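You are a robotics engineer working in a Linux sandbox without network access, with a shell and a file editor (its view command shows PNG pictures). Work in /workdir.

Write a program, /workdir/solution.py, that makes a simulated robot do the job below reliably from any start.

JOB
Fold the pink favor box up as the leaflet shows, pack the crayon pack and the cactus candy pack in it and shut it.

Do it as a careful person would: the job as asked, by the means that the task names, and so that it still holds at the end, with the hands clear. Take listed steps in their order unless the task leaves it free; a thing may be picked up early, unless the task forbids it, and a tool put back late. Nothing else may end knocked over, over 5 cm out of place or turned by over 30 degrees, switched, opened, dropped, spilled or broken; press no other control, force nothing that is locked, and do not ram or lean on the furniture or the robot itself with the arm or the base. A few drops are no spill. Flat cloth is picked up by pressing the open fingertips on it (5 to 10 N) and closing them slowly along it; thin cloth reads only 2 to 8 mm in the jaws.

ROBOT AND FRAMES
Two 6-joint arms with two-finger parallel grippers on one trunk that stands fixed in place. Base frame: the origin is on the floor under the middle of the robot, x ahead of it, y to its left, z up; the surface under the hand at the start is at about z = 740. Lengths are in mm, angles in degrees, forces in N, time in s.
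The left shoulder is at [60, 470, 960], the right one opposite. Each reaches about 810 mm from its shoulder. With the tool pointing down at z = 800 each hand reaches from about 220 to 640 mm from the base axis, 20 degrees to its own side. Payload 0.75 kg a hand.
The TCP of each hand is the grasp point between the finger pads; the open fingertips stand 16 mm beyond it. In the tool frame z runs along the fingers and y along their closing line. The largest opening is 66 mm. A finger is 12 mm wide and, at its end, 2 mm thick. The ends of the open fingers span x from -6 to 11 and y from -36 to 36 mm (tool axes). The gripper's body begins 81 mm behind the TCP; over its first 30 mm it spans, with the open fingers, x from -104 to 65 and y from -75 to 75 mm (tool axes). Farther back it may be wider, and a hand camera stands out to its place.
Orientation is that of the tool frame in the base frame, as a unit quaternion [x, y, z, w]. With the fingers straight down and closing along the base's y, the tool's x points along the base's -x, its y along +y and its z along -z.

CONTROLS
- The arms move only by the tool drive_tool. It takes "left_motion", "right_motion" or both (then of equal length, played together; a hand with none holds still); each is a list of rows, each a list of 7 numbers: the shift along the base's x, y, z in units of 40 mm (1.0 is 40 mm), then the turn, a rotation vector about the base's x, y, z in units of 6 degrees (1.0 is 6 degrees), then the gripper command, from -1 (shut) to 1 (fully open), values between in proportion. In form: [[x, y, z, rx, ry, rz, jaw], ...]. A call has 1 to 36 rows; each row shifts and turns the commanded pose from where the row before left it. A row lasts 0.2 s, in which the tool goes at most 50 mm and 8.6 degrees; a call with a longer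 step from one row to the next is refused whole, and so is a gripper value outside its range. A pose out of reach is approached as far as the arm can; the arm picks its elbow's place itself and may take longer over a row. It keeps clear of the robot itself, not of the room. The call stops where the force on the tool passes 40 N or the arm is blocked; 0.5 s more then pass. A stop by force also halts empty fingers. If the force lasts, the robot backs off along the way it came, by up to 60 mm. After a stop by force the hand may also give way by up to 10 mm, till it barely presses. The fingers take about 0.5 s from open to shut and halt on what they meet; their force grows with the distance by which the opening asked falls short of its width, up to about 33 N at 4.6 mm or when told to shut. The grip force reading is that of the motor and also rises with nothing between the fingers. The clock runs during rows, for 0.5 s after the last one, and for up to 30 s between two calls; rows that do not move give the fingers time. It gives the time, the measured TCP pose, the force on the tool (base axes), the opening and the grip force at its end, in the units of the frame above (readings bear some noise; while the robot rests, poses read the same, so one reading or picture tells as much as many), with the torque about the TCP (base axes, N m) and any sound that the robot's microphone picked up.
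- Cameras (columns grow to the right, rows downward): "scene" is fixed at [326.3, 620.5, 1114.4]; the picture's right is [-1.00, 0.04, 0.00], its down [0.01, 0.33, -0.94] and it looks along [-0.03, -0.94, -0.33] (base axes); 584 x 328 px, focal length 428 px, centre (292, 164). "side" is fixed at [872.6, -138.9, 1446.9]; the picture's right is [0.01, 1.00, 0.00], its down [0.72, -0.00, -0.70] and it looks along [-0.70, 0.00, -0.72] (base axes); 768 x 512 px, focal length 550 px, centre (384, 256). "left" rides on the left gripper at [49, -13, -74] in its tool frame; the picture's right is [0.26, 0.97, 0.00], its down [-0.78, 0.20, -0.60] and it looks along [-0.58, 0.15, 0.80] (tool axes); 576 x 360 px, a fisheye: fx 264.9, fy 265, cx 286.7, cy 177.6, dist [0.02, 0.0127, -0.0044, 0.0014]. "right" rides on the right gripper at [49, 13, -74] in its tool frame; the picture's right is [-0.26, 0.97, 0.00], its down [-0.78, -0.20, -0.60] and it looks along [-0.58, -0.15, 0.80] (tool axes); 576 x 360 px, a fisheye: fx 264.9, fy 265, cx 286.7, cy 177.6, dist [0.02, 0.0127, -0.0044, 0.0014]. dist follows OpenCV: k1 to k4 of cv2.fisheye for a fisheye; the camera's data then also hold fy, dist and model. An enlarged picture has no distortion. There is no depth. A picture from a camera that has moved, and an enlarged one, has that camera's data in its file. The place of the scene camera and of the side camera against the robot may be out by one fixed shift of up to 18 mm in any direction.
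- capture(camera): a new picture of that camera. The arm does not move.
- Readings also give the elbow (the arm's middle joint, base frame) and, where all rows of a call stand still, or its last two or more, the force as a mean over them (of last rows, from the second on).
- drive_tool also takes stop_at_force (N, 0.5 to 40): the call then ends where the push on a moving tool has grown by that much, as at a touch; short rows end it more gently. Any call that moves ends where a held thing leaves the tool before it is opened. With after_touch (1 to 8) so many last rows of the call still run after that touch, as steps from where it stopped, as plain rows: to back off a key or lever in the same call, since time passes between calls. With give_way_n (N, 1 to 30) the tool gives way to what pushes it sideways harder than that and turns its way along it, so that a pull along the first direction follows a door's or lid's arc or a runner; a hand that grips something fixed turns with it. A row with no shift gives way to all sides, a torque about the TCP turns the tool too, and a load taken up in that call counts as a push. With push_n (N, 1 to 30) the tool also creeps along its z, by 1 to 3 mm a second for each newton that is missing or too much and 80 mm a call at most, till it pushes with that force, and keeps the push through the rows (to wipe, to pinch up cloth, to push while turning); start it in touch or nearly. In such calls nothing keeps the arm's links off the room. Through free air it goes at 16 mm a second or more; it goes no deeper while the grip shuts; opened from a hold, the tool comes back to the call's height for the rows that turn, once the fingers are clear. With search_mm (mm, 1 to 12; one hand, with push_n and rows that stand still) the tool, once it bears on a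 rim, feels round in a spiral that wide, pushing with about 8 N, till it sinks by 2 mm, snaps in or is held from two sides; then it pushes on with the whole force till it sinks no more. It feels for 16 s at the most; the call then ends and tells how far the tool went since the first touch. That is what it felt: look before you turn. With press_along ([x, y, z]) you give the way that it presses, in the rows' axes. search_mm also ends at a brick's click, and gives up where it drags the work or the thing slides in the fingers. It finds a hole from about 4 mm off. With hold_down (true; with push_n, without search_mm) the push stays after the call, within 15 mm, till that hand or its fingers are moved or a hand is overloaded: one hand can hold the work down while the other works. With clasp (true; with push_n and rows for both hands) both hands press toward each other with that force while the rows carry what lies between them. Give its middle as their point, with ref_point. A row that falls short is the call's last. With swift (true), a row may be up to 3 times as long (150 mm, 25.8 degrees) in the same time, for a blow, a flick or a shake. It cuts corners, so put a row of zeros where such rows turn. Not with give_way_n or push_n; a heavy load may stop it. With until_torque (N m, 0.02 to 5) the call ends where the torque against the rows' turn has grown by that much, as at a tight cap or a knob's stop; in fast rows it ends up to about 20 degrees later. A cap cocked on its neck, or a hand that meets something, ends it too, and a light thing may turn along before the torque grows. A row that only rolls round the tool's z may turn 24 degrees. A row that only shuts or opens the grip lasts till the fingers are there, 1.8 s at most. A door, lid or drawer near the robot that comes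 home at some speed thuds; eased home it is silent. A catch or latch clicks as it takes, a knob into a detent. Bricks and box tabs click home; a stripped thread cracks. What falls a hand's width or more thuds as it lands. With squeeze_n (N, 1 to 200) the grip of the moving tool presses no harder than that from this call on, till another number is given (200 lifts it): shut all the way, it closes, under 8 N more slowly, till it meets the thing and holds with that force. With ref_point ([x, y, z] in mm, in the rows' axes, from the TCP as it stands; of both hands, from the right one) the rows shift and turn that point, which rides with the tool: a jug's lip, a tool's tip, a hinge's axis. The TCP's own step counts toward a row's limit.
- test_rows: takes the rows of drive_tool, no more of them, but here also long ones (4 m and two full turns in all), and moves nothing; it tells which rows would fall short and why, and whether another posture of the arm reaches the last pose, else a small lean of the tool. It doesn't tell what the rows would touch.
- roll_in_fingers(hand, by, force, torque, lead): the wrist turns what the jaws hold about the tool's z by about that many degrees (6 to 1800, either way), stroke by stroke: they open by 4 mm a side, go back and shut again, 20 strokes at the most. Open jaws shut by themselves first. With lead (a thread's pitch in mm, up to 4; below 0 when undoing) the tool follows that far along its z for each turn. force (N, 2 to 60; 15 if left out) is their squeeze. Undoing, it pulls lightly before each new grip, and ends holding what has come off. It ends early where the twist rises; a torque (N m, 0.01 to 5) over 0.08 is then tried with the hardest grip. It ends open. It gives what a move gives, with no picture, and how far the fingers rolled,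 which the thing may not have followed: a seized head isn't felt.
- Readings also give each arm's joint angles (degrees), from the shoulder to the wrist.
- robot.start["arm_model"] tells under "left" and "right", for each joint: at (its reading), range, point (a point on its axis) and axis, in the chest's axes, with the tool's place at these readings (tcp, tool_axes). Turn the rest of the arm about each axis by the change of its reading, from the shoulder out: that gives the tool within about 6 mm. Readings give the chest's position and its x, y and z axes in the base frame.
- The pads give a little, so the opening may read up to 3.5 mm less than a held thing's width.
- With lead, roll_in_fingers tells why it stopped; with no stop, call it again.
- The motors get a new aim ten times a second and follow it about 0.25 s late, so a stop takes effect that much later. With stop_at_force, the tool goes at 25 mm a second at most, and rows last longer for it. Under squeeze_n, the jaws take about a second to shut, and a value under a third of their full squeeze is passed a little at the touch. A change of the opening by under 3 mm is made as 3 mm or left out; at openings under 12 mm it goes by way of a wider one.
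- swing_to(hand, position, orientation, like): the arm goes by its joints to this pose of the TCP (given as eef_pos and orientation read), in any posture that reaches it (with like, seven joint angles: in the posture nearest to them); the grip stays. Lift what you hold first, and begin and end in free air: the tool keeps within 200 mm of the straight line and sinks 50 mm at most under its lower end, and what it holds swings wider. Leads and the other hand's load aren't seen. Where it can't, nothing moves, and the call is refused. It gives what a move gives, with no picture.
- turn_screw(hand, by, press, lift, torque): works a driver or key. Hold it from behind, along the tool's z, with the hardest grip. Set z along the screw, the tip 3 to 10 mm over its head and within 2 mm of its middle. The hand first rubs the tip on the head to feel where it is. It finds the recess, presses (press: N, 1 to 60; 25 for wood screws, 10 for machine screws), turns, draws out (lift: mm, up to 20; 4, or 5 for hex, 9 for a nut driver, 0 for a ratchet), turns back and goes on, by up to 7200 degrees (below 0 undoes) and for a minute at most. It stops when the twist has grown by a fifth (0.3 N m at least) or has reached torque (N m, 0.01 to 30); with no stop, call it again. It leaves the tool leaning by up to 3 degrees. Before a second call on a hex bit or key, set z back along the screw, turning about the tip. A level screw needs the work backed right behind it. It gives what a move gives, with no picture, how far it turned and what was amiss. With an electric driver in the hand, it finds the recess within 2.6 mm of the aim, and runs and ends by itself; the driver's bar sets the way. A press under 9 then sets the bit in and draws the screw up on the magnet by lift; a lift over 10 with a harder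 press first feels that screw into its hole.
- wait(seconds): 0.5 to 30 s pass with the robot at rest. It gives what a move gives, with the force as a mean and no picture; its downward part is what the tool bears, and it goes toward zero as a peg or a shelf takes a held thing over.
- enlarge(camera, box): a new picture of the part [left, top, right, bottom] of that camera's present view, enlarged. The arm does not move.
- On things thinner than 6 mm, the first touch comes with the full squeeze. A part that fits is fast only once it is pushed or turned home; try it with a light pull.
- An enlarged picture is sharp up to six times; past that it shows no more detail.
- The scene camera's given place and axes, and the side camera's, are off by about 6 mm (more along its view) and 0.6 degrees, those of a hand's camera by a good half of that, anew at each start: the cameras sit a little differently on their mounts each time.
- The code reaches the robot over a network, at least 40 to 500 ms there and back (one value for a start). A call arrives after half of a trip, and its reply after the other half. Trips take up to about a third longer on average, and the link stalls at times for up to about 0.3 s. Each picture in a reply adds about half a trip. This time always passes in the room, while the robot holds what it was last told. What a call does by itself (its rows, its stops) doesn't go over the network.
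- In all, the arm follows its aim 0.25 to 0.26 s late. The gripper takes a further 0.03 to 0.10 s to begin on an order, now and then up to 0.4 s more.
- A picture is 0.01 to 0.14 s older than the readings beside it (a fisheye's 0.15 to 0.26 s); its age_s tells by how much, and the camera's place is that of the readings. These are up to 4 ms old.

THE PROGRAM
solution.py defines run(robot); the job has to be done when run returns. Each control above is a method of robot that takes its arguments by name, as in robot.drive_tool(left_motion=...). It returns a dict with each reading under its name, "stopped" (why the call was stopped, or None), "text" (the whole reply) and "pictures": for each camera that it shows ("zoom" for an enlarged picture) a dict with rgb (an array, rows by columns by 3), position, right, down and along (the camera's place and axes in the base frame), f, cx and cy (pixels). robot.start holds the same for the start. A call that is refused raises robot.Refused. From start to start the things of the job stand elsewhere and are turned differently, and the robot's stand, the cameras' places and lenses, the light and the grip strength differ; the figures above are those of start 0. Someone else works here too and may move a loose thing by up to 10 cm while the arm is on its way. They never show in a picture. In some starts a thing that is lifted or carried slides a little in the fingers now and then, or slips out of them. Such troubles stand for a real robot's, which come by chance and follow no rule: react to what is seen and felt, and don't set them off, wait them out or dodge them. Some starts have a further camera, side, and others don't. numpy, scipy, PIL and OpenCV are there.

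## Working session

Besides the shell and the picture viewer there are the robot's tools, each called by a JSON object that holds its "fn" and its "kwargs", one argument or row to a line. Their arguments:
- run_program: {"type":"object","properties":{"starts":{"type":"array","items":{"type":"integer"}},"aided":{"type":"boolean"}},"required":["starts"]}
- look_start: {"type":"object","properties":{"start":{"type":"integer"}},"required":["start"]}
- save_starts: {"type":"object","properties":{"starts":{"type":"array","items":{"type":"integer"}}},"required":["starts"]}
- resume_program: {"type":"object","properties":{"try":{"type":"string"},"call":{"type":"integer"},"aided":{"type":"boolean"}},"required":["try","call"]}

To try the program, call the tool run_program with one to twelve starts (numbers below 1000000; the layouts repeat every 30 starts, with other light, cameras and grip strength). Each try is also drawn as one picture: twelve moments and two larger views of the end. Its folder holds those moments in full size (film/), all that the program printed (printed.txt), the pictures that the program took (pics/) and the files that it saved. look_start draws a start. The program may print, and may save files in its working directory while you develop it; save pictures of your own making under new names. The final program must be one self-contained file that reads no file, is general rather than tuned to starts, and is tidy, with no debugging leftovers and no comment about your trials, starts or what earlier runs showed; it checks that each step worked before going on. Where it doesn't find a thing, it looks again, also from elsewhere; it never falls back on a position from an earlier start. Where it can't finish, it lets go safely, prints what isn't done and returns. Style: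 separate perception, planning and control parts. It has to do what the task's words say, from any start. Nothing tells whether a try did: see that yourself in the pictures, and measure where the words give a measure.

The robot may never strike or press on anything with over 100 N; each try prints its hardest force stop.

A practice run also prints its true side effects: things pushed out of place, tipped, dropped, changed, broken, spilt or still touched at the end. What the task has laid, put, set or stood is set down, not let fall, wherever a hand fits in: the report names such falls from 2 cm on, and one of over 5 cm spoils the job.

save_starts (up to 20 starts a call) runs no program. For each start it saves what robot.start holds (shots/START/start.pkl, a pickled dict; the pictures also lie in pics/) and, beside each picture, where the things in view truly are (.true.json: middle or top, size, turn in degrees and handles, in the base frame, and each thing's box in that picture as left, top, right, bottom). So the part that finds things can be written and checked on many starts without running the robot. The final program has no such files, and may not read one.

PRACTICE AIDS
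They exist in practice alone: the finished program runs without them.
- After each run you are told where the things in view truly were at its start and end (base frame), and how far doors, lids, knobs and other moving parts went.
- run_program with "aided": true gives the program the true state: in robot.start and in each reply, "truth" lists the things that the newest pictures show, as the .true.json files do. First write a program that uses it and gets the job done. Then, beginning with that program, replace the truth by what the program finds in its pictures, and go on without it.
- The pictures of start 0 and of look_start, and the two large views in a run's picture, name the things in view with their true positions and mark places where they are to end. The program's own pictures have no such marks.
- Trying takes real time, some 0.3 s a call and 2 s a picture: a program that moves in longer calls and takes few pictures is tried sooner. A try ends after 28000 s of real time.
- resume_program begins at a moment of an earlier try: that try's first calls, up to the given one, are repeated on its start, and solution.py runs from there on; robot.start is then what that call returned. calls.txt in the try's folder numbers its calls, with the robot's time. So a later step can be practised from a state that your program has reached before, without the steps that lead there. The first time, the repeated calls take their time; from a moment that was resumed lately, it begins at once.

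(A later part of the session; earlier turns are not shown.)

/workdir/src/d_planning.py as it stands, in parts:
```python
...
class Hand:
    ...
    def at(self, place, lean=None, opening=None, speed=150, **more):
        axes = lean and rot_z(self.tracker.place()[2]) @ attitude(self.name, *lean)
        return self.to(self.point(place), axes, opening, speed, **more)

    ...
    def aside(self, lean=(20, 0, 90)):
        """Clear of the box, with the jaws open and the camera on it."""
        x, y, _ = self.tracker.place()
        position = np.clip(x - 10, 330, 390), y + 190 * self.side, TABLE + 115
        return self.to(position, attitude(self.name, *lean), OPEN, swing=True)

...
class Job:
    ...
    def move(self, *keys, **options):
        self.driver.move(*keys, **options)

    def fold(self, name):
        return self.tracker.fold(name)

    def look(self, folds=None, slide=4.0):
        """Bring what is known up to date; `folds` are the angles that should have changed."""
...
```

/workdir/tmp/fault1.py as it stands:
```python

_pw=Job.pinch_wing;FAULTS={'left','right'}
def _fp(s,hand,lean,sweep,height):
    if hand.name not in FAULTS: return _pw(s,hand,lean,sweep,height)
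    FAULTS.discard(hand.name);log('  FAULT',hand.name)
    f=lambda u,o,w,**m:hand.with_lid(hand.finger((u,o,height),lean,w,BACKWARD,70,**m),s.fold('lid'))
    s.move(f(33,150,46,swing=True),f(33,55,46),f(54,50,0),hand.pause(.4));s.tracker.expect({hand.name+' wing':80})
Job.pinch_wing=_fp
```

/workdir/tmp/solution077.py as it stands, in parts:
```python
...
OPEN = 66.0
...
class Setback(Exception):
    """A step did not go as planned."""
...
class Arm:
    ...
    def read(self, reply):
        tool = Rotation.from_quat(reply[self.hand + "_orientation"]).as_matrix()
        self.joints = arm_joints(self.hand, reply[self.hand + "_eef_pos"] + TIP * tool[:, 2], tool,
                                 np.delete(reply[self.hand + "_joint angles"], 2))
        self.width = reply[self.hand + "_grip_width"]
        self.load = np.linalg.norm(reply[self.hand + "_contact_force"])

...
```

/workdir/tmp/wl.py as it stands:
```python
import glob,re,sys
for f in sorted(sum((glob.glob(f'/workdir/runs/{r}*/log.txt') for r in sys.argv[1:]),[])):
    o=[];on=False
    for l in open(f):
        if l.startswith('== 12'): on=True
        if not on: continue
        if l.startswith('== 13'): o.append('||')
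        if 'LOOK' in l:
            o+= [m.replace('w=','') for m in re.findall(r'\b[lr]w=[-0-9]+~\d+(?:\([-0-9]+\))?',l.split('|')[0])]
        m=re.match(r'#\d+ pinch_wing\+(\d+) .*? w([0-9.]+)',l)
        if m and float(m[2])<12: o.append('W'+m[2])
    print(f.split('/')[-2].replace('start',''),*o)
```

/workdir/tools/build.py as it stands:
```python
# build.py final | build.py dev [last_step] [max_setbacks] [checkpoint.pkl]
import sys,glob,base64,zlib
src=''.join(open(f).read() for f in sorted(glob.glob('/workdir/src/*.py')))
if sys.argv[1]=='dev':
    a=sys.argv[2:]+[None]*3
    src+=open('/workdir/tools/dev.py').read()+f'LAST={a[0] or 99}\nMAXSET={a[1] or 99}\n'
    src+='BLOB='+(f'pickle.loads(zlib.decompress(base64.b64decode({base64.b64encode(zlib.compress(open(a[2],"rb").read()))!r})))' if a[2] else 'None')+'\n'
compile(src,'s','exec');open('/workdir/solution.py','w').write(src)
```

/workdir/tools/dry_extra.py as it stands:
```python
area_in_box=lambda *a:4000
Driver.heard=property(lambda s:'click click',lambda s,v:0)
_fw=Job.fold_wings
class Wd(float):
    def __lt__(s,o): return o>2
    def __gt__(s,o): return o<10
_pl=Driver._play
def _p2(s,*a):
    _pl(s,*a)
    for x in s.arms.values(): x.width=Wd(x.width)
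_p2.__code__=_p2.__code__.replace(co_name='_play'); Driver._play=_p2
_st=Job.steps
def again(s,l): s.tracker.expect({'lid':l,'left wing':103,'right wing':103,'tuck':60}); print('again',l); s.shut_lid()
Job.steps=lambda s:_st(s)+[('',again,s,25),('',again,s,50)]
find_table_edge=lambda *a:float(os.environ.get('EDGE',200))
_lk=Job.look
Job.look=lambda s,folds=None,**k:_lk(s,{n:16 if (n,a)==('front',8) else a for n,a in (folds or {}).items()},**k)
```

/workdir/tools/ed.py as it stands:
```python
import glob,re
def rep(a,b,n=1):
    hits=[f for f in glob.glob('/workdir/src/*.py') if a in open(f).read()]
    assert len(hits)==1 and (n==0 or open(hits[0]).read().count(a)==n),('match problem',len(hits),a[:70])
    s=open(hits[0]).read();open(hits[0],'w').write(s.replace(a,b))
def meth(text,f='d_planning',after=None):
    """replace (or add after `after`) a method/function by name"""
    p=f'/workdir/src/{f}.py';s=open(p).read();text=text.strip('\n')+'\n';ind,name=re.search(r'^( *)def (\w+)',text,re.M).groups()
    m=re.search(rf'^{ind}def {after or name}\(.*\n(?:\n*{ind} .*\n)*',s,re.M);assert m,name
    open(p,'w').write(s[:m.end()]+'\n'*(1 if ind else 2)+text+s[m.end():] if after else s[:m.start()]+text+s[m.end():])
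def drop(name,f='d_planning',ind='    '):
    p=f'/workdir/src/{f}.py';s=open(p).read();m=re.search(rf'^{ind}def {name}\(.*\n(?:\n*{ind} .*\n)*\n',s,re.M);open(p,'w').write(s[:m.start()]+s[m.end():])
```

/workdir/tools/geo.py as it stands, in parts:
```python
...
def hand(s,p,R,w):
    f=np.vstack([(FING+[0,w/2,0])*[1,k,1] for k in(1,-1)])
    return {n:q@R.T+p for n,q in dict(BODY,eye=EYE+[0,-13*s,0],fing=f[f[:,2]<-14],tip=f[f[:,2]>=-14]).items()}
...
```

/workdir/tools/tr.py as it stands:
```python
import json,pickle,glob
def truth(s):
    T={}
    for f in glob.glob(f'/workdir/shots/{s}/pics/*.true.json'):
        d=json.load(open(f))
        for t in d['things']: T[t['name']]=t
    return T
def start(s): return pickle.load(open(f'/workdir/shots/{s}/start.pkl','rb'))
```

{"fn": "resume_program", "kwargs": {
  "try": "076_start58",
  "call": 322,
  "aided": true
}}

```text
start 58: the program ran to its end; ended at 642 s after 63 calls; force stops 0; side effects: none; picture: runs/081_start58/film.png
truly, at the start (base frame, mm): pink favor box middle [382.0, 2.0, 741.0], turned -117.0 degrees; crayon pack middle [587.0, 220.0, 749.0], turned -23.0 degrees; pink favor box inside top [385.0, 0.0, 743.0], turned -117.0 degrees; cactus candy pack middle [356.0, -297.0, 750.0], turned 163.0 degrees; pink favor box right back ear middle [405.0, -133.0, 741.0], turned to 0.0 degrees (shut 90.0, open 0.0); pink favor box right inner wall middle [301.0, -156.0, 741.0], turned to 0.0 degrees (shut 90.0, open 0.0); pink favor box right wall top middle [315.0, -129.0, 741.0], turned to 0.0 degrees (shut 90.0, open 0.0); pink favor box right outer wall middle [329.0, -101.0, 741.0], turned to -0.0 degrees (shut 90.0, open 0.0); pink favor box right lid wing middle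 [487.0, -161.0, 741.0], turned to 0.0 degrees (shut 90.0, open 0.0); pink favor box right front ear middle [258.0, -58.0, 741.0], turned to -0.0 degrees (shut 90.0, open 0.0); pink favor box back wall middle [457.0, -36.0, 741.0], turned to -0.0 degrees (shut 90.0, open 0.0); pink favor box lid middle [530.0, -74.0, 741.0], turned to -0.0 degrees (shut 90.0, open 0.0); pink favor box front wall middle [307.0, 40.0, 741.0], turned to 0.0 degrees (shut 90.0, open 0.0); pink favor box tuck flap middle [600.0, -110.0, 741.0], turned to -0.0 degrees (shut 90.0, open 0.0); pink favor box left back ear middle [505.0, 62.0, 741.0], turned to 0.0 degrees (shut 90.0, open 0.0); pink favor box left lid wing middle [575.0, 12.0, 741.0], turned to 0.0 degrees (shut 90.0, open 0.0)
truly, at the end (base frame, mm): pink favor box middle [364.0, -11.0, 742.0], turned -96.0 degrees; crayon pack middle [369.0, 20.0, 752.0], turned -7.0 degrees; pink favor box inside top [368.0, -11.0, 743.0], turned -96.0 degrees; cactus candy pack middle [365.0, -41.0, 753.0], turned 174.0 degrees; pink favor box left lid wing middle [373.0, 84.0, 805.0], turned to -25.2 degrees (shut 90.0, open 0.0); pink favor box right wall top middle [355.0, -96.0, 796.0], turned to 93.6 degrees (shut 90.0, open 0.0); pink favor box left wall top middle [373.0, 74.0, 796.0], turned to 95.2 degrees (shut 90.0, open 0.0); pink favor box right outer wall middle [354.0, -99.0, 769.0], turned to 89.5 degrees (shut 90.0, open 0.0); pink favor box right inner wall middle [355.0, -92.0, 769.0], turned to 85.6 degrees (shut 90.0, open 0.0); pink favor box left outer wall middle [373.0, 77.0, 769.0], turned to 89.4 degrees (shut 90.0, open 0.0); pink favor box right lid wing middle [355.0, -83.0, 777.0], turned to 102.4 degrees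 (shut 90.0, open 0.0); pink favor box lid middle [364.0, -11.0, 797.0], turned to 88.8 degrees (shut 90.0, open 0.0); pink favor box tuck flap middle [310.0, -5.0, 773.0], turned to 90.8 degrees (shut 90.0, open 0.0); pink favor box back wall middle [419.0, -17.0, 769.0], turned to 91.2 degrees (shut 90.0, open 0.0); pink favor box front wall middle [307.0, -5.0, 769.0], turned to 89.2 degrees (shut 90.0, open 0.0)
truly, parts that move: pink favor box right back ear turns from 90 (shut) to 0 (open) degrees: 0 at the start, 0 to 89.5 on the way, 89.5 at the end; pink favor box right inner wall turns from 90 (shut) to 0 (open) degrees: 0 at the start, 0 to 85.6 on the way, 85.6 at the end; pink favor box right wall top turns from 90 (shut) to 0 (open) degrees: 0 at the start, 0 to 93.7 on the way, 93.6 at the end; pink favor box right outer wall turns from 90 (shut) to 0 (open) degrees: -0 at the start, -0 to 89.5 on the way, 89.5 at the end; pink favor box right lid wing turns from 90 (shut) to 0 (open) degrees: 0 at the start, 0 to 172 on the way, 102.4 at the end; pink favor box right front ear turns from 90 (shut) to 0 (open) degrees: -0 at the start, -0 to 89.5 on the way, 89.5 at the end; pink favor box back wall turns from 90 (shut) to 0 (open) degrees: -0 at the start, -0 to 91.4 on the way, 91.2 at the end; pink favor box lid turns from 90 (shut) to 0 (open) degrees: -0 at the start, -2.9 to 88.8 on the way, 88.8 at the end
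```

```bash
cd /workdir; python3 tools/build.py final; grep -E "FAULT|SETBACK|^END|!!" runs/081*/log.txt | cut -c1-140; python3 tmp/wl.py 081 | cut -c1-600
```

```text
  FAULT left
END t=641 real=161 
081_58 r22~2(22) r31~2(31) r55~5(57) r84~2(86) W5.7 r172~2(172) l170~12(0) r101~3(103) || l170~12(0) l170~12(0) l170~12(-7) l100~12(-25) l100~12(-25) r100~12(102)
```

```bash
cd /workdir && cat > tmp/e6.py <<'EOF'
exec(open('/workdir/tools/ed.py').read())
meth('''
    def check_wings(self):
        """Look from above, where a wing that was left outside shows against the table."""
        self.move(*[hand.at((-15, 115, 150), (0,), OPEN, swing=True) for hand in self.both], free=True)
        self.look({"left wing": 100, "right wing": 100})
        self.move(*[hand.aside() for hand in self.both], free=True)
        if min(self.fold("left wing"), self.fold("right wing")) < 60:
            raise Setback("a wing sticks out")
''')
EOF
python3 tmp/e6.py; awk 'length>120' src/*.py; python3 tools/dry2.py 14 14 1 3 2>&1 | tail
```

```text
start 1
  t 568
start 3
  t 578
```

```bash
cd /workdir; python3 tools/build.py dev 30 6 runs/076_start58/ck322.pkl && cat tmp/fault1.py >> solution.py && printf "FAULTS.discard('right')\nHand.holds_two_layers=lambda s:True\n" >> solution.py
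```

```text
(no output)
```

{"fn": "resume_program", "kwargs": {
  "try": "076_start58",
  "call": 322,
  "aided": true
}}

```text
start 58: the program ran to its end; ended at 736 s after 117 calls; force stops 0; side effects: none; picture: runs/082_start58/film.png
truly, at the start (base frame, mm): pink favor box middle [382.0, 2.0, 741.0], turned -117.0 degrees; crayon pack middle [587.0, 220.0, 749.0], turned -23.0 degrees; pink favor box inside top [385.0, 0.0, 743.0], turned -117.0 degrees; cactus candy pack middle [356.0, -297.0, 750.0], turned 163.0 degrees; pink favor box right back ear middle [405.0, -133.0, 741.0], turned to 0.0 degrees (shut 90.0, open 0.0); pink favor box right inner wall middle [301.0, -156.0, 741.0], turned to 0.0 degrees (shut 90.0, open 0.0); pink favor box right wall top middle [315.0, -129.0, 741.0], turned to 0.0 degrees (shut 90.0, open 0.0); pink favor box right outer wall middle [329.0, -101.0, 741.0], turned to -0.0 degrees (shut 90.0, open 0.0); pink favor box right lid wing middle [487.0, -161.0, 741.0], turned to 0.0 degrees (shut 90.0, open 0.0); pink favor box right front ear middle [258.0, -58.0, 741.0], turned to -0.0 degrees (shut 90.0, open 0.0); pink favor box back wall middle [457.0, -36.0, 741.0], turned to -0.0 degrees (shut 90.0, open 0.0); pink favor box lid middle [530.0, -74.0, 741.0], turned to -0.0 degrees (shut 90.0, open 0.0); pink favor box front wall middle [307.0, 40.0, 741.0], turned to 0.0 degrees (shut 90.0, open 0.0); pink favor box tuck flap middle [600.0, -110.0, 741.0], turned to -0.0 degrees (shut 90.0, open 0.0); pink favor box left back ear middle [505.0, 62.0, 741.0], turned to 0.0 degrees (shut 90.0, open 0.0); pink favor box left lid wing middle [575.0, 12.0, 741.0], turned to 0.0 degrees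 (shut 90.0, open 0.0)
truly, at the end (base frame, mm): pink favor box middle [365.0, -8.0, 742.0], turned -96.0 degrees; crayon pack middle [370.0, 24.0, 752.0], turned -7.0 degrees; pink favor box inside top [369.0, -8.0, 743.0], turned -96.0 degrees; cactus candy pack middle [366.0, -38.0, 753.0], turned 174.0 degrees; pink favor box left lid wing middle [373.0, 87.0, 805.0], turned to -25.2 degrees (shut 90.0, open 0.0); pink favor box right wall top middle [356.0, -93.0, 796.0], turned to 93.6 degrees (shut 90.0, open 0.0); pink favor box left wall top middle [373.0, 77.0, 796.0], turned to 95.2 degrees (shut 90.0, open 0.0); pink favor box right outer wall middle [356.0, -96.0, 769.0], turned to 89.5 degrees (shut 90.0, open 0.0); pink favor box left front ear middle [341.0, 80.0, 768.0], turned to 89.5 degrees (shut 90.0, open 0.0); pink favor box left outer wall middle [373.0, 80.0, 769.0], turned to 89.4 degrees (shut 90.0, open 0.0); pink favor box right inner wall middle [356.0, -89.0, 769.0], turned to 85.6 degrees (shut 90.0, open 0.0); pink favor box right lid wing middle [356.0, -81.0, 777.0], turned to 100.4 degrees (shut 90.0, open 0.0); pink favor box right front ear middle [324.0, -89.0, 768.0], turned to 89.5 degrees (shut 90.0, open 0.0); pink favor box lid middle [365.0, -8.0, 797.0], turned to 88.7 degrees (shut 90.0, open 0.0); pink favor box tuck flap middle [311.0, -2.0, 773.0], turned to 90.8 degrees (shut 90.0, open 0.0); pink favor box front wall middle [308.0, -2.0, 769.0], turned to 89.2 degrees (shut 90.0, open 0.0)
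truly, parts that move: pink favor box right back ear turns from 90 (shut) to 0 (open) degrees: 0 at the start, 0 to 89.5 on the way, 89.5 at the end; pink favor box right inner wall turns from 90 (shut) to 0 (open) degrees: 0 at the start, 0 to 85.6 on the way, 85.6 at the end; pink favor box right wall top turns from 90 (shut) to 0 (open) degrees: 0 at the start, 0 to 93.7 on the way, 93.6 at the end; pink favor box right outer wall turns from 90 (shut) to 0 (open) degrees: -0 at the start, -0 to 89.5 on the way, 89.5 at the end; pink favor box right lid wing turns from 90 (shut) to 0 (open) degrees: 0 at the start, 0 to 172 on the way, 100.4 at the end; pink favor box right front ear turns from 90 (shut) to 0 (open) degrees: -0 at the start, -0 to 89.5 on the way, 89.5 at the end; pink favor box back wall turns from 90 (shut) to 0 (open) degrees: -0 at the start, -0 to 91.4 on the way, 91.2 at the end; pink favor box lid turns from 90 (shut) to 0 (open) degrees: -0 at the start, -2.8 to 88.8 on the way, 88.7 at the end
14 check_wings a wing sticks out
14 check_wings a wing sticks out
14 check_wings a wing sticks out
14 check_wings a wing sticks out
14 check_wings a wing sticks out
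Gave up, as a wing sticks out. Not done: make sure that the wings are inside.
```

```bash
cd /workdir; python3 tools/build.py final; grep -E "FAULT|SETBACK|^END|!!" runs/082*/log.txt | cut -c1-140; sed -n '/^== 14/,$p' runs/082*/log.txt | grep -E "LOOK" | grep -oE "LOOK[0-9]+ [0-9/.]+|\b[lr]w=[-0-9]+~[0-9]+\([-0-9]+\)" | tr '\n' ' '; tail -1 runs/082*/printed.txt
```

```text
  FAULT left
  SETBACK a wing sticks out
  SETBACK a wing sticks out
  SETBACK a wing sticks out
  SETBACK a wing sticks out
  SETBACK a wing sticks out
END t=736 real=283 
LOOK386 1152/0.97 lw=-24~2(-25) rw=100~12(100) LOOK394 1462/0.99 lw=-22~2(-25) rw=100~12(100) LOOK398 1130/0.97 lw=-24~3(-25) rw=100~12(100) LOOK406 1460/0.99 lw=-23~2(-25) rw=100~12(100) LOOK410 1149/0.97 lw=-25~3(-25) rw=100~12(100) LOOK418 1515/0.99 lw=-23~2(-25) rw=100~12(100) LOOK422 1140/0.97 lw=-25~3(-25) rw=100~12(100) LOOK430 1465/0.99 lw=-23~2(-25) rw=100~12(100) LOOK434 1125/0.97 lw=-24~3(-25) rw=100~12(100) Gave up, as a wing sticks out. Not done: make sure that the wings are inside.
```

```bash
cd /workdir && cp solution.py tmp/solution083.py; cp -r src tmp/src083; grep -nE "open\(|pickle|truth|print\(" solution.py; wc solution.py; python3 -m pyflakes solution.py 2>&1 | head; python3 -c "import ast;ast.parse(open('solution.py').read())"; ls runs | tail -5
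```

```text
1735:        print(f"Gave up, as {setbacks[-1]}. Not done: {'; '.join(step[0] for step in steps)}.")
 1735 10218 88827 solution.py
python3.13: No module named pyflakes
078_start99
079_start96
080_start58
081_start58
082_start58
```

{"fn": "run_program", "kwargs": {
  "starts": [92,95,100,101,104,107,126,148,110,113,114,119]
}}

```text
start 92: the program ran to its end; ended at 702 s after 429 calls; force stops 0; side effects: none; picture: runs/083_start92/film.png
truly, at the start (base frame, mm): pink favor box middle [374.0, -34.0, 741.0], turned -56.0 degrees; crayon pack middle [342.0, 319.0, 749.0], turned 99.0 degrees; pink favor box inside top [377.0, -32.0, 743.0], turned -56.0 degrees; cactus candy pack middle [313.0, -283.0, 750.0], turned 107.0 degrees; pink favor box right front ear middle [367.0, -171.0, 741.0], turned to -0.0 degrees (shut 90.0, open 0.0); pink favor box left back ear middle [382.0, 103.0, 741.0], turned to 0.0 degrees (shut 90.0, open 0.0); pink favor box left lid wing middle [459.0, 140.0, 741.0], turned to 0.0 degrees (shut 90.0, open 0.0); pink favor box right wall top middle [456.0, -156.0, 741.0], turned to 0.0 degrees (shut 90.0, open 0.0); pink favor box left inner wall middle [275.0, 113.0, 741.0], turned to 0.0 degrees (shut 90.0, open 0.0); pink favor box right outer wall middle [439.0, -131.0, 741.0], turned to -0.0 degrees (shut 90.0, open 0.0); pink favor box right inner wall middle [473.0, -181.0, 741.0], turned to 0.0 degrees (shut 90.0, open 0.0); pink favor box left wall top middle [292.0, 88.0, 741.0], turned to 0.0 degrees (shut 90.0, open 0.0); pink favor box left outer wall middle [310.0, 62.0, 741.0], turned to -0.0 degrees (shut 90.0, open 0.0); pink favor box front wall middle [305.0, -81.0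, 741.0], turned to 0.0 degrees (shut 90.0, open 0.0); pink favor box back wall middle [444.0, 13.0, 741.0], turned to -0.0 degrees (shut 90.0, open 0.0); pink favor box lid middle [512.0, 58.0, 741.0], turned to -0.0 degrees (shut 90.0, open 0.0)
truly, at the end (base frame, mm): pink favor box middle [380.0, -6.0, 741.0], turned -82.0 degrees; crayon pack middle [372.0, 22.0, 752.0], turned 7.0 degrees; pink favor box inside top [384.0, -6.0, 743.0], turned -82.0 degrees; cactus candy pack middle [381.0, -38.0, 753.0], turned -174.0 degrees; pink favor box left wall top middle [369.0, 78.0, 796.0], turned to 92.6 degrees (shut 90.0, open 0.0); pink favor box right wall top middle [391.0, -91.0, 796.0], turned to 93.5 degrees (shut 90.0, open 0.0); pink favor box left outer wall middle [368.0, 81.0, 769.0], turned to 89.5 degrees (shut 90.0, open 0.0); pink favor box right front ear middle [360.0, -95.0, 768.0], turned to 89.5 degrees (shut 90.0, open 0.0); pink favor box right outer wall middle [392.0, -94.0, 769.0], turned to 89.5 degrees (shut 90.0, open 0.0); pink favor box left back ear middle [400.0, 82.0, 767.0], turned to 89.5 degrees (shut 90.0, open 0.0); pink favor box left inner wall middle [369.0, 74.0, 769.0], turned to 86.7 degrees (shut 90.0, open 0.0); pink favor box left lid wing middle [370.0, 65.0, 775.0], turned to 103.3 degrees (shut 90.0, open 0.0); pink favor box right inner wall middle [391.0, -87.0, 769.0], turned to 85.7 degrees (shut 90.0, open 0.0); pink favor box left front ear middle [337.0, 74.0, 768.0], turned to 89.5 degrees (shut 90.0, open 0.0); pink favor box right lid wing middle [390.0, -78.0, 775.0], turned to 103.3 degrees (shut 90.0, open 0.0); pink favor box right back ear middle [422.0, -87.0, 767.0], turned to 89.5 degrees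 (shut 90.0, open 0.0)
truly, parts that move: pink favor box right front ear turns from 90 (shut) to 0 (open) degrees: -0 at the start, -28.4 to 172 on the way, 89.5 at the end; pink favor box left back ear turns from 90 (shut) to 0 (open) degrees: 0 at the start, 0 to 172 on the way, 89.5 at the end; pink favor box left lid wing turns from 90 (shut) to 0 (open) degrees: 0 at the start, -0.4 to 172 on the way, 103.3 at the end; pink favor box right wall top turns from 90 (shut) to 0 (open) degrees: 0 at the start, 0 to 98.5 on the way, 93.5 at the end; pink favor box left inner wall turns from 90 (shut) to 0 (open) degrees: 0 at the start, 0 to 110 on the way, 86.7 at the end; pink favor box right outer wall turns from 90 (shut) to 0 (open) degrees: -0 at the start, -0 to 90.6 on the way, 89.5 at the end; pink favor box right inner wall turns from 90 (shut) to 0 (open) degrees: 0 at the start, 0 to 110.2 on the way, 85.7 at the end; pink favor box left wall top turns from 90 (shut) to 0 (open) degrees: 0 at the start, 0 to 98 on the way, 92.6 at the end

start 95: the program ran to its end; ended at 676 s after 426 calls; force stops 0; side effects: none; picture: runs/083_start95/film.png
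truly, at the start (base frame, mm): pink favor box middle [315.0, -23.0, 741.0], turned -70.0 degrees; crayon pack middle [329.0, 336.0, 749.0], turned 74.0 degrees; pink favor box inside top [319.0, -21.0, 743.0], turned -70.0 degrees; cactus candy pack middle [297.0, -321.0, 750.0], turned 70.0 degrees; pink favor box left back ear middle [355.0, 109.0, 741.0], turned to 0.0 degrees (shut 90.0, open 0.0); pink favor box left wall top middle [265.0, 115.0, 741.0], turned to 0.0 degrees (shut 90.0, open 0.0); pink favor box left inner wall middle [254.0, 144.0, 741.0], turned to 0.0 degrees (shut 90.0, open 0.0); pink favor box left outer wall middle [275.0, 86.0, 741.0], turned to -0.0 degrees (shut 90.0, open 0.0); pink favor box left lid wing middle [439.0, 126.0, 741.0], turned to 0.0 degrees (shut 90.0, open 0.0); pink favor box back wall middle [394.0, 6.0, 741.0], turned to -0.0 degrees (shut 90.0, open 0.0); pink favor box left front ear middle [200.0, 52.0, 741.0], turned to -0.0 degrees (shut 90.0, open 0.0); pink favor box right outer wall middle [355.0, -132.0, 741.0], turned to -0.0 degrees (shut 90.0, open 0.0); pink favor box right wall top middle [366.0, -161.0, 741.0], turned to 0.0 degrees (shut 90.0, open 0.0); pink favor box right front ear middle [275.0, -154.0, 741.0], turned to -0.0 degrees (shut 90.0, open 0.0); pink favor box lid middle [471.0, 35.0, 741.0], turned to -0.0 degrees (shut 90.0, open 0.0); pink favor box right inner wall middle [376.0, -189.0, 741.0], turned to 0.0 degrees (shut 90.0, open 0.0)
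truly, at the end (base frame, mm): pink favor box middle [382.0, 1.0, 741.0], turned -87.0 degrees; crayon pack middle [382.0, 34.0, 752.0], turned 2.0 degrees; pink favor box inside top [386.0, 1.0, 743.0], turned -87.0 degrees; cactus candy pack middle [384.0, -26.0, 753.0], turned 2.0 degrees; pink favor box left wall top middle [378.0, 86.0, 796.0], turned to 91.6 degrees (shut 90.0, open 0.0); pink favor box right wall top middle [386.0, -84.0, 796.0], turned to 92.5 degrees (shut 90.0, open 0.0); pink favor box left outer wall middle [378.0, 89.0, 769.0], turned to 89.5 degrees (shut 90.0, open 0.0); pink favor box right outer wall middle [386.0, -88.0, 769.0], turned to 89.5 degrees (shut 90.0, open 0.0); pink favor box right front ear middle [354.0, -86.0, 768.0], turned to 89.5 degrees (shut 90.0, open 0.0); pink favor box left inner wall middle [379.0, 82.0, 769.0], turned to 87.6 degrees (shut 90.0, open 0.0); pink favor box right inner wall middle [386.0, -81.0, 769.0], turned to 86.8 degrees (shut 90.0, open 0.0); pink favor box left front ear middle [346.0, 84.0, 768.0], turned to 89.5 degrees (shut 90.0, open 0.0); pink favor box left back ear middle [409.0, 87.0, 767.0], turned to 89.5 degrees (shut 90.0, open 0.0); pink favor box right lid wing middle [386.0, -72.0, 775.0], turned to 103.3 degrees (shut 90.0, open 0.0); pink favor box left lid wing middle [379.0, 73.0, 775.0], turned to 103.3 degrees (shut 90.0, open 0.0); pink favor box right back ear middle [417.0, -83.0, 767.0], turned to 89.5 degrees (shut 90.0, open 0.0)
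truly, parts that move: pink favor box left back ear turns from 90 (shut) to 0 (open) degrees: 0 at the start, 0 to 172 on the way, 89.5 at the end; pink favor box left wall top turns from 90 (shut) to 0 (open) degrees: 0 at the start, 0 to 98.2 on the way, 91.6 at the end; pink favor box left inner wall turns from 90 (shut) to 0 (open) degrees: 0 at the start, 0 to 110.3 on the way, 87.6 at the end; pink favor box left outer wall turns from 90 (shut) to 0 (open) degrees: -0 at the start, -0 to 90.5 on the way, 89.5 at the end; pink favor box left lid wing turns from 90 (shut) to 0 (open) degrees: 0 at the start, 0 to 172 on the way, 103.3 at the end; pink favor box back wall turns from 90 (shut) to 0 (open) degrees: -0 at the start, -0 to 95.3 on the way, 91.3 at the end; pink favor box left front ear turns from 90 (shut) to 0 (open) degrees: -0 at the start, -27.9 to 172 on the way, 89.5 at the end; pink favor box right outer wall turns from 90 (shut) to 0 (open) degrees: -0 at the start, -0 to 90.8 on the way, 89.5 at the end

start 100: the program ran to its end; ended at 684 s after 414 calls; force stops 0; side effects: none; picture: runs/083_start100/film.png
truly, at the start (base frame, mm): pink favor box middle [332.0, -176.0, 741.0], turned -100.0 degrees; crayon pack middle [406.0, 276.0, 749.0], turned -173.0 degrees; pink favor box inside top [336.0, -177.0, 743.0], turned -100.0 degrees; cactus candy pack middle [527.0, -366.0, 750.0], turned 71.0 degrees; pink favor box left inner wall middle [364.0, -2.0, 741.0], turned to 0.0 degrees (shut 90.0, open 0.0); pink favor box left wall top middle [358.0, -32.0, 741.0], turned to 0.0 degrees (shut 90.0, open 0.0); pink favor box left outer wall middle [353.0, -62.0, 741.0], turned to -0.0 degrees (shut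 90.0, open 0.0); pink favor box left front ear middle [270.0, -54.0, 741.0], turned to -0.0 degrees (shut 90.0, open 0.0); pink favor box left back ear middle [433.0, -83.0, 741.0], turned to 0.0 degrees (shut 90.0, open 0.0); pink favor box right outer wall middle [311.0, -291.0, 741.0], turned to -0.0 degrees (shut 90.0, open 0.0); pink favor box right wall top middle [306.0, -321.0, 741.0], turned to 0.0 degrees (shut 90.0, open 0.0); pink favor box right back ear middle [394.0, -299.0, 741.0], turned to 0.0 degrees (shut 90.0, open 0.0); pink favor box back wall middle [415.0, -192.0, 741.0], turned to -0.0 degrees (shut 90.0, open 0.0); pink favor box right front ear middle [231.0, -270.0, 741.0], turned to -0.0 degrees (shut 90.0, open 0.0); pink favor box right inner wall middle [300.0, -351.0, 741.0], turned to 0.0 degrees (shut 90.0, open 0.0); pink favor box left lid wing middle [514.0, -111.0, 741.0], turned to 0.0 degrees (shut 90.0, open 0.0)
truly, at the end (base frame, mm): pink favor box middle [375.0, -8.0, 741.0], turned -89.0 degrees; crayon pack middle [379.0, 27.0, 752.0], turned -179.0 degrees; pink favor box inside top [379.0, -8.0, 743.0], turned -89.0 degrees; cactus candy pack middle [377.0, -38.0, 753.0], turned -178.0 degrees; pink favor box left wall top middle [373.0, 77.0, 796.0], turned to 92.2 degrees (shut 90.0, open 0.0); pink favor box right wall top middle [378.0, -93.0, 796.0], turned to 93.3 degrees (shut 90.0, open 0.0); pink favor box left outer wall middle [373.0, 80.0, 769.0], turned to 89.5 degrees (shut 90.0, open 0.0); pink favor box right outer wall middle [378.0, -97.0, 769.0], turned to 89.5 degrees (shut 90.0, open 0.0); pink favor box right front ear middle [346.0, -94.0, 768.0], turned to 89.5 degrees (shut 90.0, open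 0.0); pink favor box left inner wall middle [373.0, 73.0, 769.0], turned to 87.1 degrees (shut 90.0, open 0.0); pink favor box left front ear middle [341.0, 76.0, 768.0], turned to 89.5 degrees (shut 90.0, open 0.0); pink favor box right inner wall middle [377.0, -89.0, 769.0], turned to 85.9 degrees (shut 90.0, open 0.0); pink favor box left back ear middle [404.0, 78.0, 767.0], turned to 89.5 degrees (shut 90.0, open 0.0); pink favor box left lid wing middle [374.0, 64.0, 775.0], turned to 103.3 degrees (shut 90.0, open 0.0); pink favor box right lid wing middle [377.0, -80.0, 775.0], turned to 103.3 degrees (shut 90.0, open 0.0); pink favor box right back ear middle [409.0, -92.0, 767.0], turned to 89.5 degrees (shut 90.0, open 0.0)
truly, parts that move: pink favor box left inner wall turns from 90 (shut) to 0 (open) degrees: 0 at the start, 0 to 110.2 on the way, 87.1 at the end; pink favor box left wall top turns from 90 (shut) to 0 (open) degrees: 0 at the start, 0 to 97.8 on the way, 92.2 at the end; pink favor box left outer wall turns from 90 (shut) to 0 (open) degrees: -0 at the start, -0 to 90.5 on the way, 89.5 at the end; pink favor box left front ear turns from 90 (shut) to 0 (open) degrees: -0 at the start, -27.3 to 172 on the way, 89.5 at the end; pink favor box left back ear turns from 90 (shut) to 0 (open) degrees: 0 at the start, 0 to 172 on the way, 89.5 at the end; pink favor box right outer wall turns from 90 (shut) to 0 (open) degrees: -0 at the start, -0 to 90.9 on the way, 89.5 at the end; pink favor box right wall top turns from 90 (shut) to 0 (open) degrees: 0 at the start, 0 to 98.5 on the way, 93.3 at the end; pink favor box right back ear turns from 90 (shut) to 0 (open) degrees: 0 at the start, 0 to 172 on the way, 89.5 at the end

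start 101: the program ran to its end; ended at 635 s after 388 calls; force stops 0; side effects: none; picture: runs/083_start101/film.png
truly, at the start (base frame, mm): pink favor box middle [290.0, -46.0, 741.0], turned -67.0 degrees; crayon pack middle [391.0, 306.0, 749.0], turned -129.0 degrees; pink favor box inside top [293.0, -45.0, 743.0], turned -67.0 degrees; cactus candy pack middle [458.0, -387.0, 750.0], turned 70.0 degrees; pink favor box right inner wall middle [360.0, -209.0, 741.0], turned to 0.0 degrees (shut 90.0, open 0.0); pink favor box right wall top middle [348.0, -181.0, 741.0], turned to 0.0 degrees (shut 90.0, open 0.0); pink favor box right outer wall middle [335.0, -153.0, 741.0], turned to -0.0 degrees (shut 90.0, open 0.0); pink favor box right front ear middle [257.0, -180.0, 741.0], turned to -0.0 degrees (shut 90.0, open 0.0); pink favor box right back ear middle [409.0, -114.0, 741.0], turned to 0.0 degrees (shut 90.0, open 0.0); pink favor box left outer wall middle [244.0, 60.0, 741.0], turned to -0.0 degrees (shut 90.0, open 0.0); pink favor box left wall top middle [232.0, 89.0, 741.0], turned to 0.0 degrees (shut 90.0, open 0.0); pink favor box left back ear middle [322.0, 87.0, 741.0], turned to 0.0 degrees (shut 90.0, open 0.0); pink favor box left inner wall middle [220.0, 117.0, 741.0], turned to 0.0 degrees (shut 90.0, open 0.0); pink favor box front wall middle [213.0, -79.0, 741.0], turned to 0.0 degrees (shut 90.0, open 0.0); pink favor box right lid wing middle [482.0, -69.0, 741.0], turned to 0.0 degrees (shut 90.0, open 0.0); pink favor box back wall middle [367.0, -13.0, 741.0], turned to -0.0 degrees (shut 90.0, open 0.0)
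truly, at the end (base frame, mm): pink favor box middle [375.0, 4.0, 741.0], turned -89.0 degrees; crayon pack middle [377.0, 35.0, 752.0], turned -180.0 degrees; pink favor box inside top [379.0, 4.0, 743.0], turned -89.0 degrees; cactus candy pack middle [375.0, -24.0, 753.0], turned -180.0 degrees; pink favor box right wall top middle [377.0, -81.0, 796.0], turned to 93.4 degrees (shut 90.0, open 0.0); pink favor box left wall top middle [373.0, 89.0, 796.0], turned to 91.7 degrees (shut 90.0, open 0.0); pink favor box right outer wall middle [377.0, -84.0, 769.0], turned to 89.5 degrees (shut 90.0, open 0.0); pink favor box left outer wall middle [373.0, 93.0, 769.0], turned to 89.5 degrees (shut 90.0, open 0.0); pink favor box right front ear middle [345.0, -81.0, 768.0], turned to 89.5 degrees (shut 90.0, open 0.0); pink favor box left front ear middle [341.0, 89.0, 768.0], turned to 89.5 degrees (shut 90.0, open 0.0); pink favor box right inner wall middle [377.0, -77.0, 769.0], turned to 85.8 degrees (shut 90.0, open 0.0); pink favor box left inner wall middle [373.0, 86.0, 769.0], turned to 87.6 degrees (shut 90.0, open 0.0); pink favor box right lid wing middle [376.0, -68.0, 775.0], turned to 103.3 degrees (shut 90.0, open 0.0); pink favor box left lid wing middle [374.0, 77.0, 775.0], turned to 103.3 degrees (shut 90.0, open 0.0); pink favor box left back ear middle [405.0, 90.0, 767.0], turned to 89.5 degrees (shut 90.0, open 0.0); pink favor box right back ear middle [408.0, -80.0, 767.0], turned to 89.5 degrees (shut 90.0, open 0.0)
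truly, parts that move: pink favor box right inner wall turns from 90 (shut) to 0 (open) degrees: 0 at the start, 0 to 110.3 on the way, 85.8 at the end; pink favor box right wall top turns from 90 (shut) to 0 (open) degrees: 0 at the start, 0 to 98.2 on the way, 93.4 at the end; pink favor box right outer wall turns from 90 (shut) to 0 (open) degrees: -0 at the start, -0 to 90.6 on the way, 89.5 at the end; pink favor box right front ear turns from 90 (shut) to 0 (open) degrees: -0 at the start, -26.7 to 172 on the way, 89.5 at the end; pink favor box right back ear turns from 90 (shut) to 0 (open) degrees: 0 at the start, 0 to 172 on the way, 89.5 at the end; pink favor box left outer wall turns from 90 (shut) to 0 (open) degrees: -0 at the start, -0 to 90.5 on the way, 89.5 at the end; pink favor box left wall top turns from 90 (shut) to 0 (open) degrees: 0 at the start, 0 to 97.9 on the way, 91.7 at the end; pink favor box left back ear turns from 90 (shut) to 0 (open) degrees: 0 at the start, 0 to 172 on the way, 89.5 at the end

start 104: the program ran to its end; ended at 680 s after 417 calls; force stops 0; side effects: none; picture: runs/083_start104/film.png
truly, at the start (base frame, mm): pink favor box middle [350.0, -52.0, 741.0], turned -129.0 degrees; crayon pack middle [540.0, 237.0, 749.0], turned 146.0 degrees; pink favor box inside top [353.0, -55.0, 743.0], turned -129.0 degrees; cactus candy pack middle [335.0, -287.0, 750.0], turned 41.0 degrees; pink favor box right lid wing middle [420.0, -233.0, 741.0], turned to 0.0 degrees (shut 90.0, open 0.0); pink favor box left front ear middle [355.0, 85.0, 741.0], turned to -0.0 degrees (shut 90.0, open 0.0); pink favor box right back ear middle [346.0, -190.0, 741.0], turned to 0.0 degrees (shut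 90.0, open 0.0); pink favor box left outer wall middle [423.0, 38.0, 741.0], turned to -0.0 degrees (shut 90.0, open 0.0); pink favor box front wall middle [285.0, 0.0, 741.0], turned to 0.0 degrees (shut 90.0, open 0.0); pink favor box left wall top middle [442.0, 62.0, 741.0], turned to 0.0 degrees (shut 90.0, open 0.0); pink favor box left inner wall middle [461.0, 86.0, 741.0], turned to 0.0 degrees (shut 90.0, open 0.0); pink favor box lid middle [480.0, -157.0, 741.0], turned to -0.0 degrees (shut 90.0, open 0.0); pink favor box tuck flap middle [541.0, -206.0, 741.0], turned to -0.0 degrees (shut 90.0, open 0.0); pink favor box back wall middle [416.0, -105.0, 741.0], turned to -0.0 degrees (shut 90.0, open 0.0); pink favor box left back ear middle [483.0, -19.0, 741.0], turned to 0.0 degrees (shut 90.0, open 0.0); pink favor box right wall top middle [258.0, -167.0, 741.0], turned to 0.0 degrees (shut 90.0, open 0.0)
truly, at the end (base frame, mm): pink favor box middle [371.0, -4.0, 741.0], turned -89.0 degrees; crayon pack middle [374.0, 30.0, 752.0], turned -178.0 degrees; pink favor box inside top [375.0, -4.0, 743.0], turned -89.0 degrees; cactus candy pack middle [372.0, -36.0, 753.0], turned 0.0 degrees; pink favor box left wall top middle [369.0, 81.0, 796.0], turned to 91.0 degrees (shut 90.0, open 0.0); pink favor box right wall top middle [373.0, -90.0, 796.0], turned to 93.2 degrees (shut 90.0, open 0.0); pink favor box left outer wall middle [369.0, 84.0, 769.0], turned to 89.5 degrees (shut 90.0, open 0.0); pink favor box right outer wall middle [373.0, -93.0, 769.0], turned to 89.5 degrees (shut 90.0, open 0.0); pink favor box right front ear middle [341.0, -90.0, 768.0], turned to 89.5 degrees (shut 90.0, open 0.0); pink favor box left front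 ear middle [337.0, 80.0, 768.0], turned to 89.5 degrees (shut 90.0, open 0.0); pink favor box left inner wall middle [369.0, 77.0, 769.0], turned to 88.2 degrees (shut 90.0, open 0.0); pink favor box right inner wall middle [373.0, -86.0, 769.0], turned to 86.1 degrees (shut 90.0, open 0.0); pink favor box left lid wing middle [369.0, 68.0, 775.0], turned to 103.3 degrees (shut 90.0, open 0.0); pink favor box left back ear middle [400.0, 81.0, 767.0], turned to 89.5 degrees (shut 90.0, open 0.0); pink favor box right lid wing middle [373.0, -77.0, 775.0], turned to 103.3 degrees (shut 90.0, open 0.0); pink favor box right back ear middle [404.0, -89.0, 767.0], turned to 89.5 degrees (shut 90.0, open 0.0)
truly, parts that move: pink favor box right lid wing turns from 90 (shut) to 0 (open) degrees: 0 at the start, 0 to 172 on the way, 103.3 at the end; pink favor box left front ear turns from 90 (shut) to 0 (open) degrees: -0 at the start, -27.9 to 172 on the way, 89.5 at the end; pink favor box right back ear turns from 90 (shut) to 0 (open) degrees: 0 at the start, 0 to 172 on the way, 89.5 at the end; pink favor box left outer wall turns from 90 (shut) to 0 (open) degrees: -0 at the start, -0 to 90.5 on the way, 89.5 at the end; pink favor box front wall turns from 90 (shut) to 0 (open) degrees: 0 at the start, 0 to 146.7 on the way, 89.2 at the end; pink favor box left wall top turns from 90 (shut) to 0 (open) degrees: 0 at the start, 0 to 97.8 on the way, 91 at the end; pink favor box left inner wall turns from 90 (shut) to 0 (open) degrees: 0 at the start, 0 to 110.1 on the way, 88.2 at the end; pink favor box lid turns from 90 (shut) to 0 (open) degrees: -0 at the start, -2.9 to 91.2 on the way, 91.2 at the end

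start 107: the program ran to its end; ended at 743 s after 396 calls; force stops 0; side effects: none; picture: runs/083_start107/film.png
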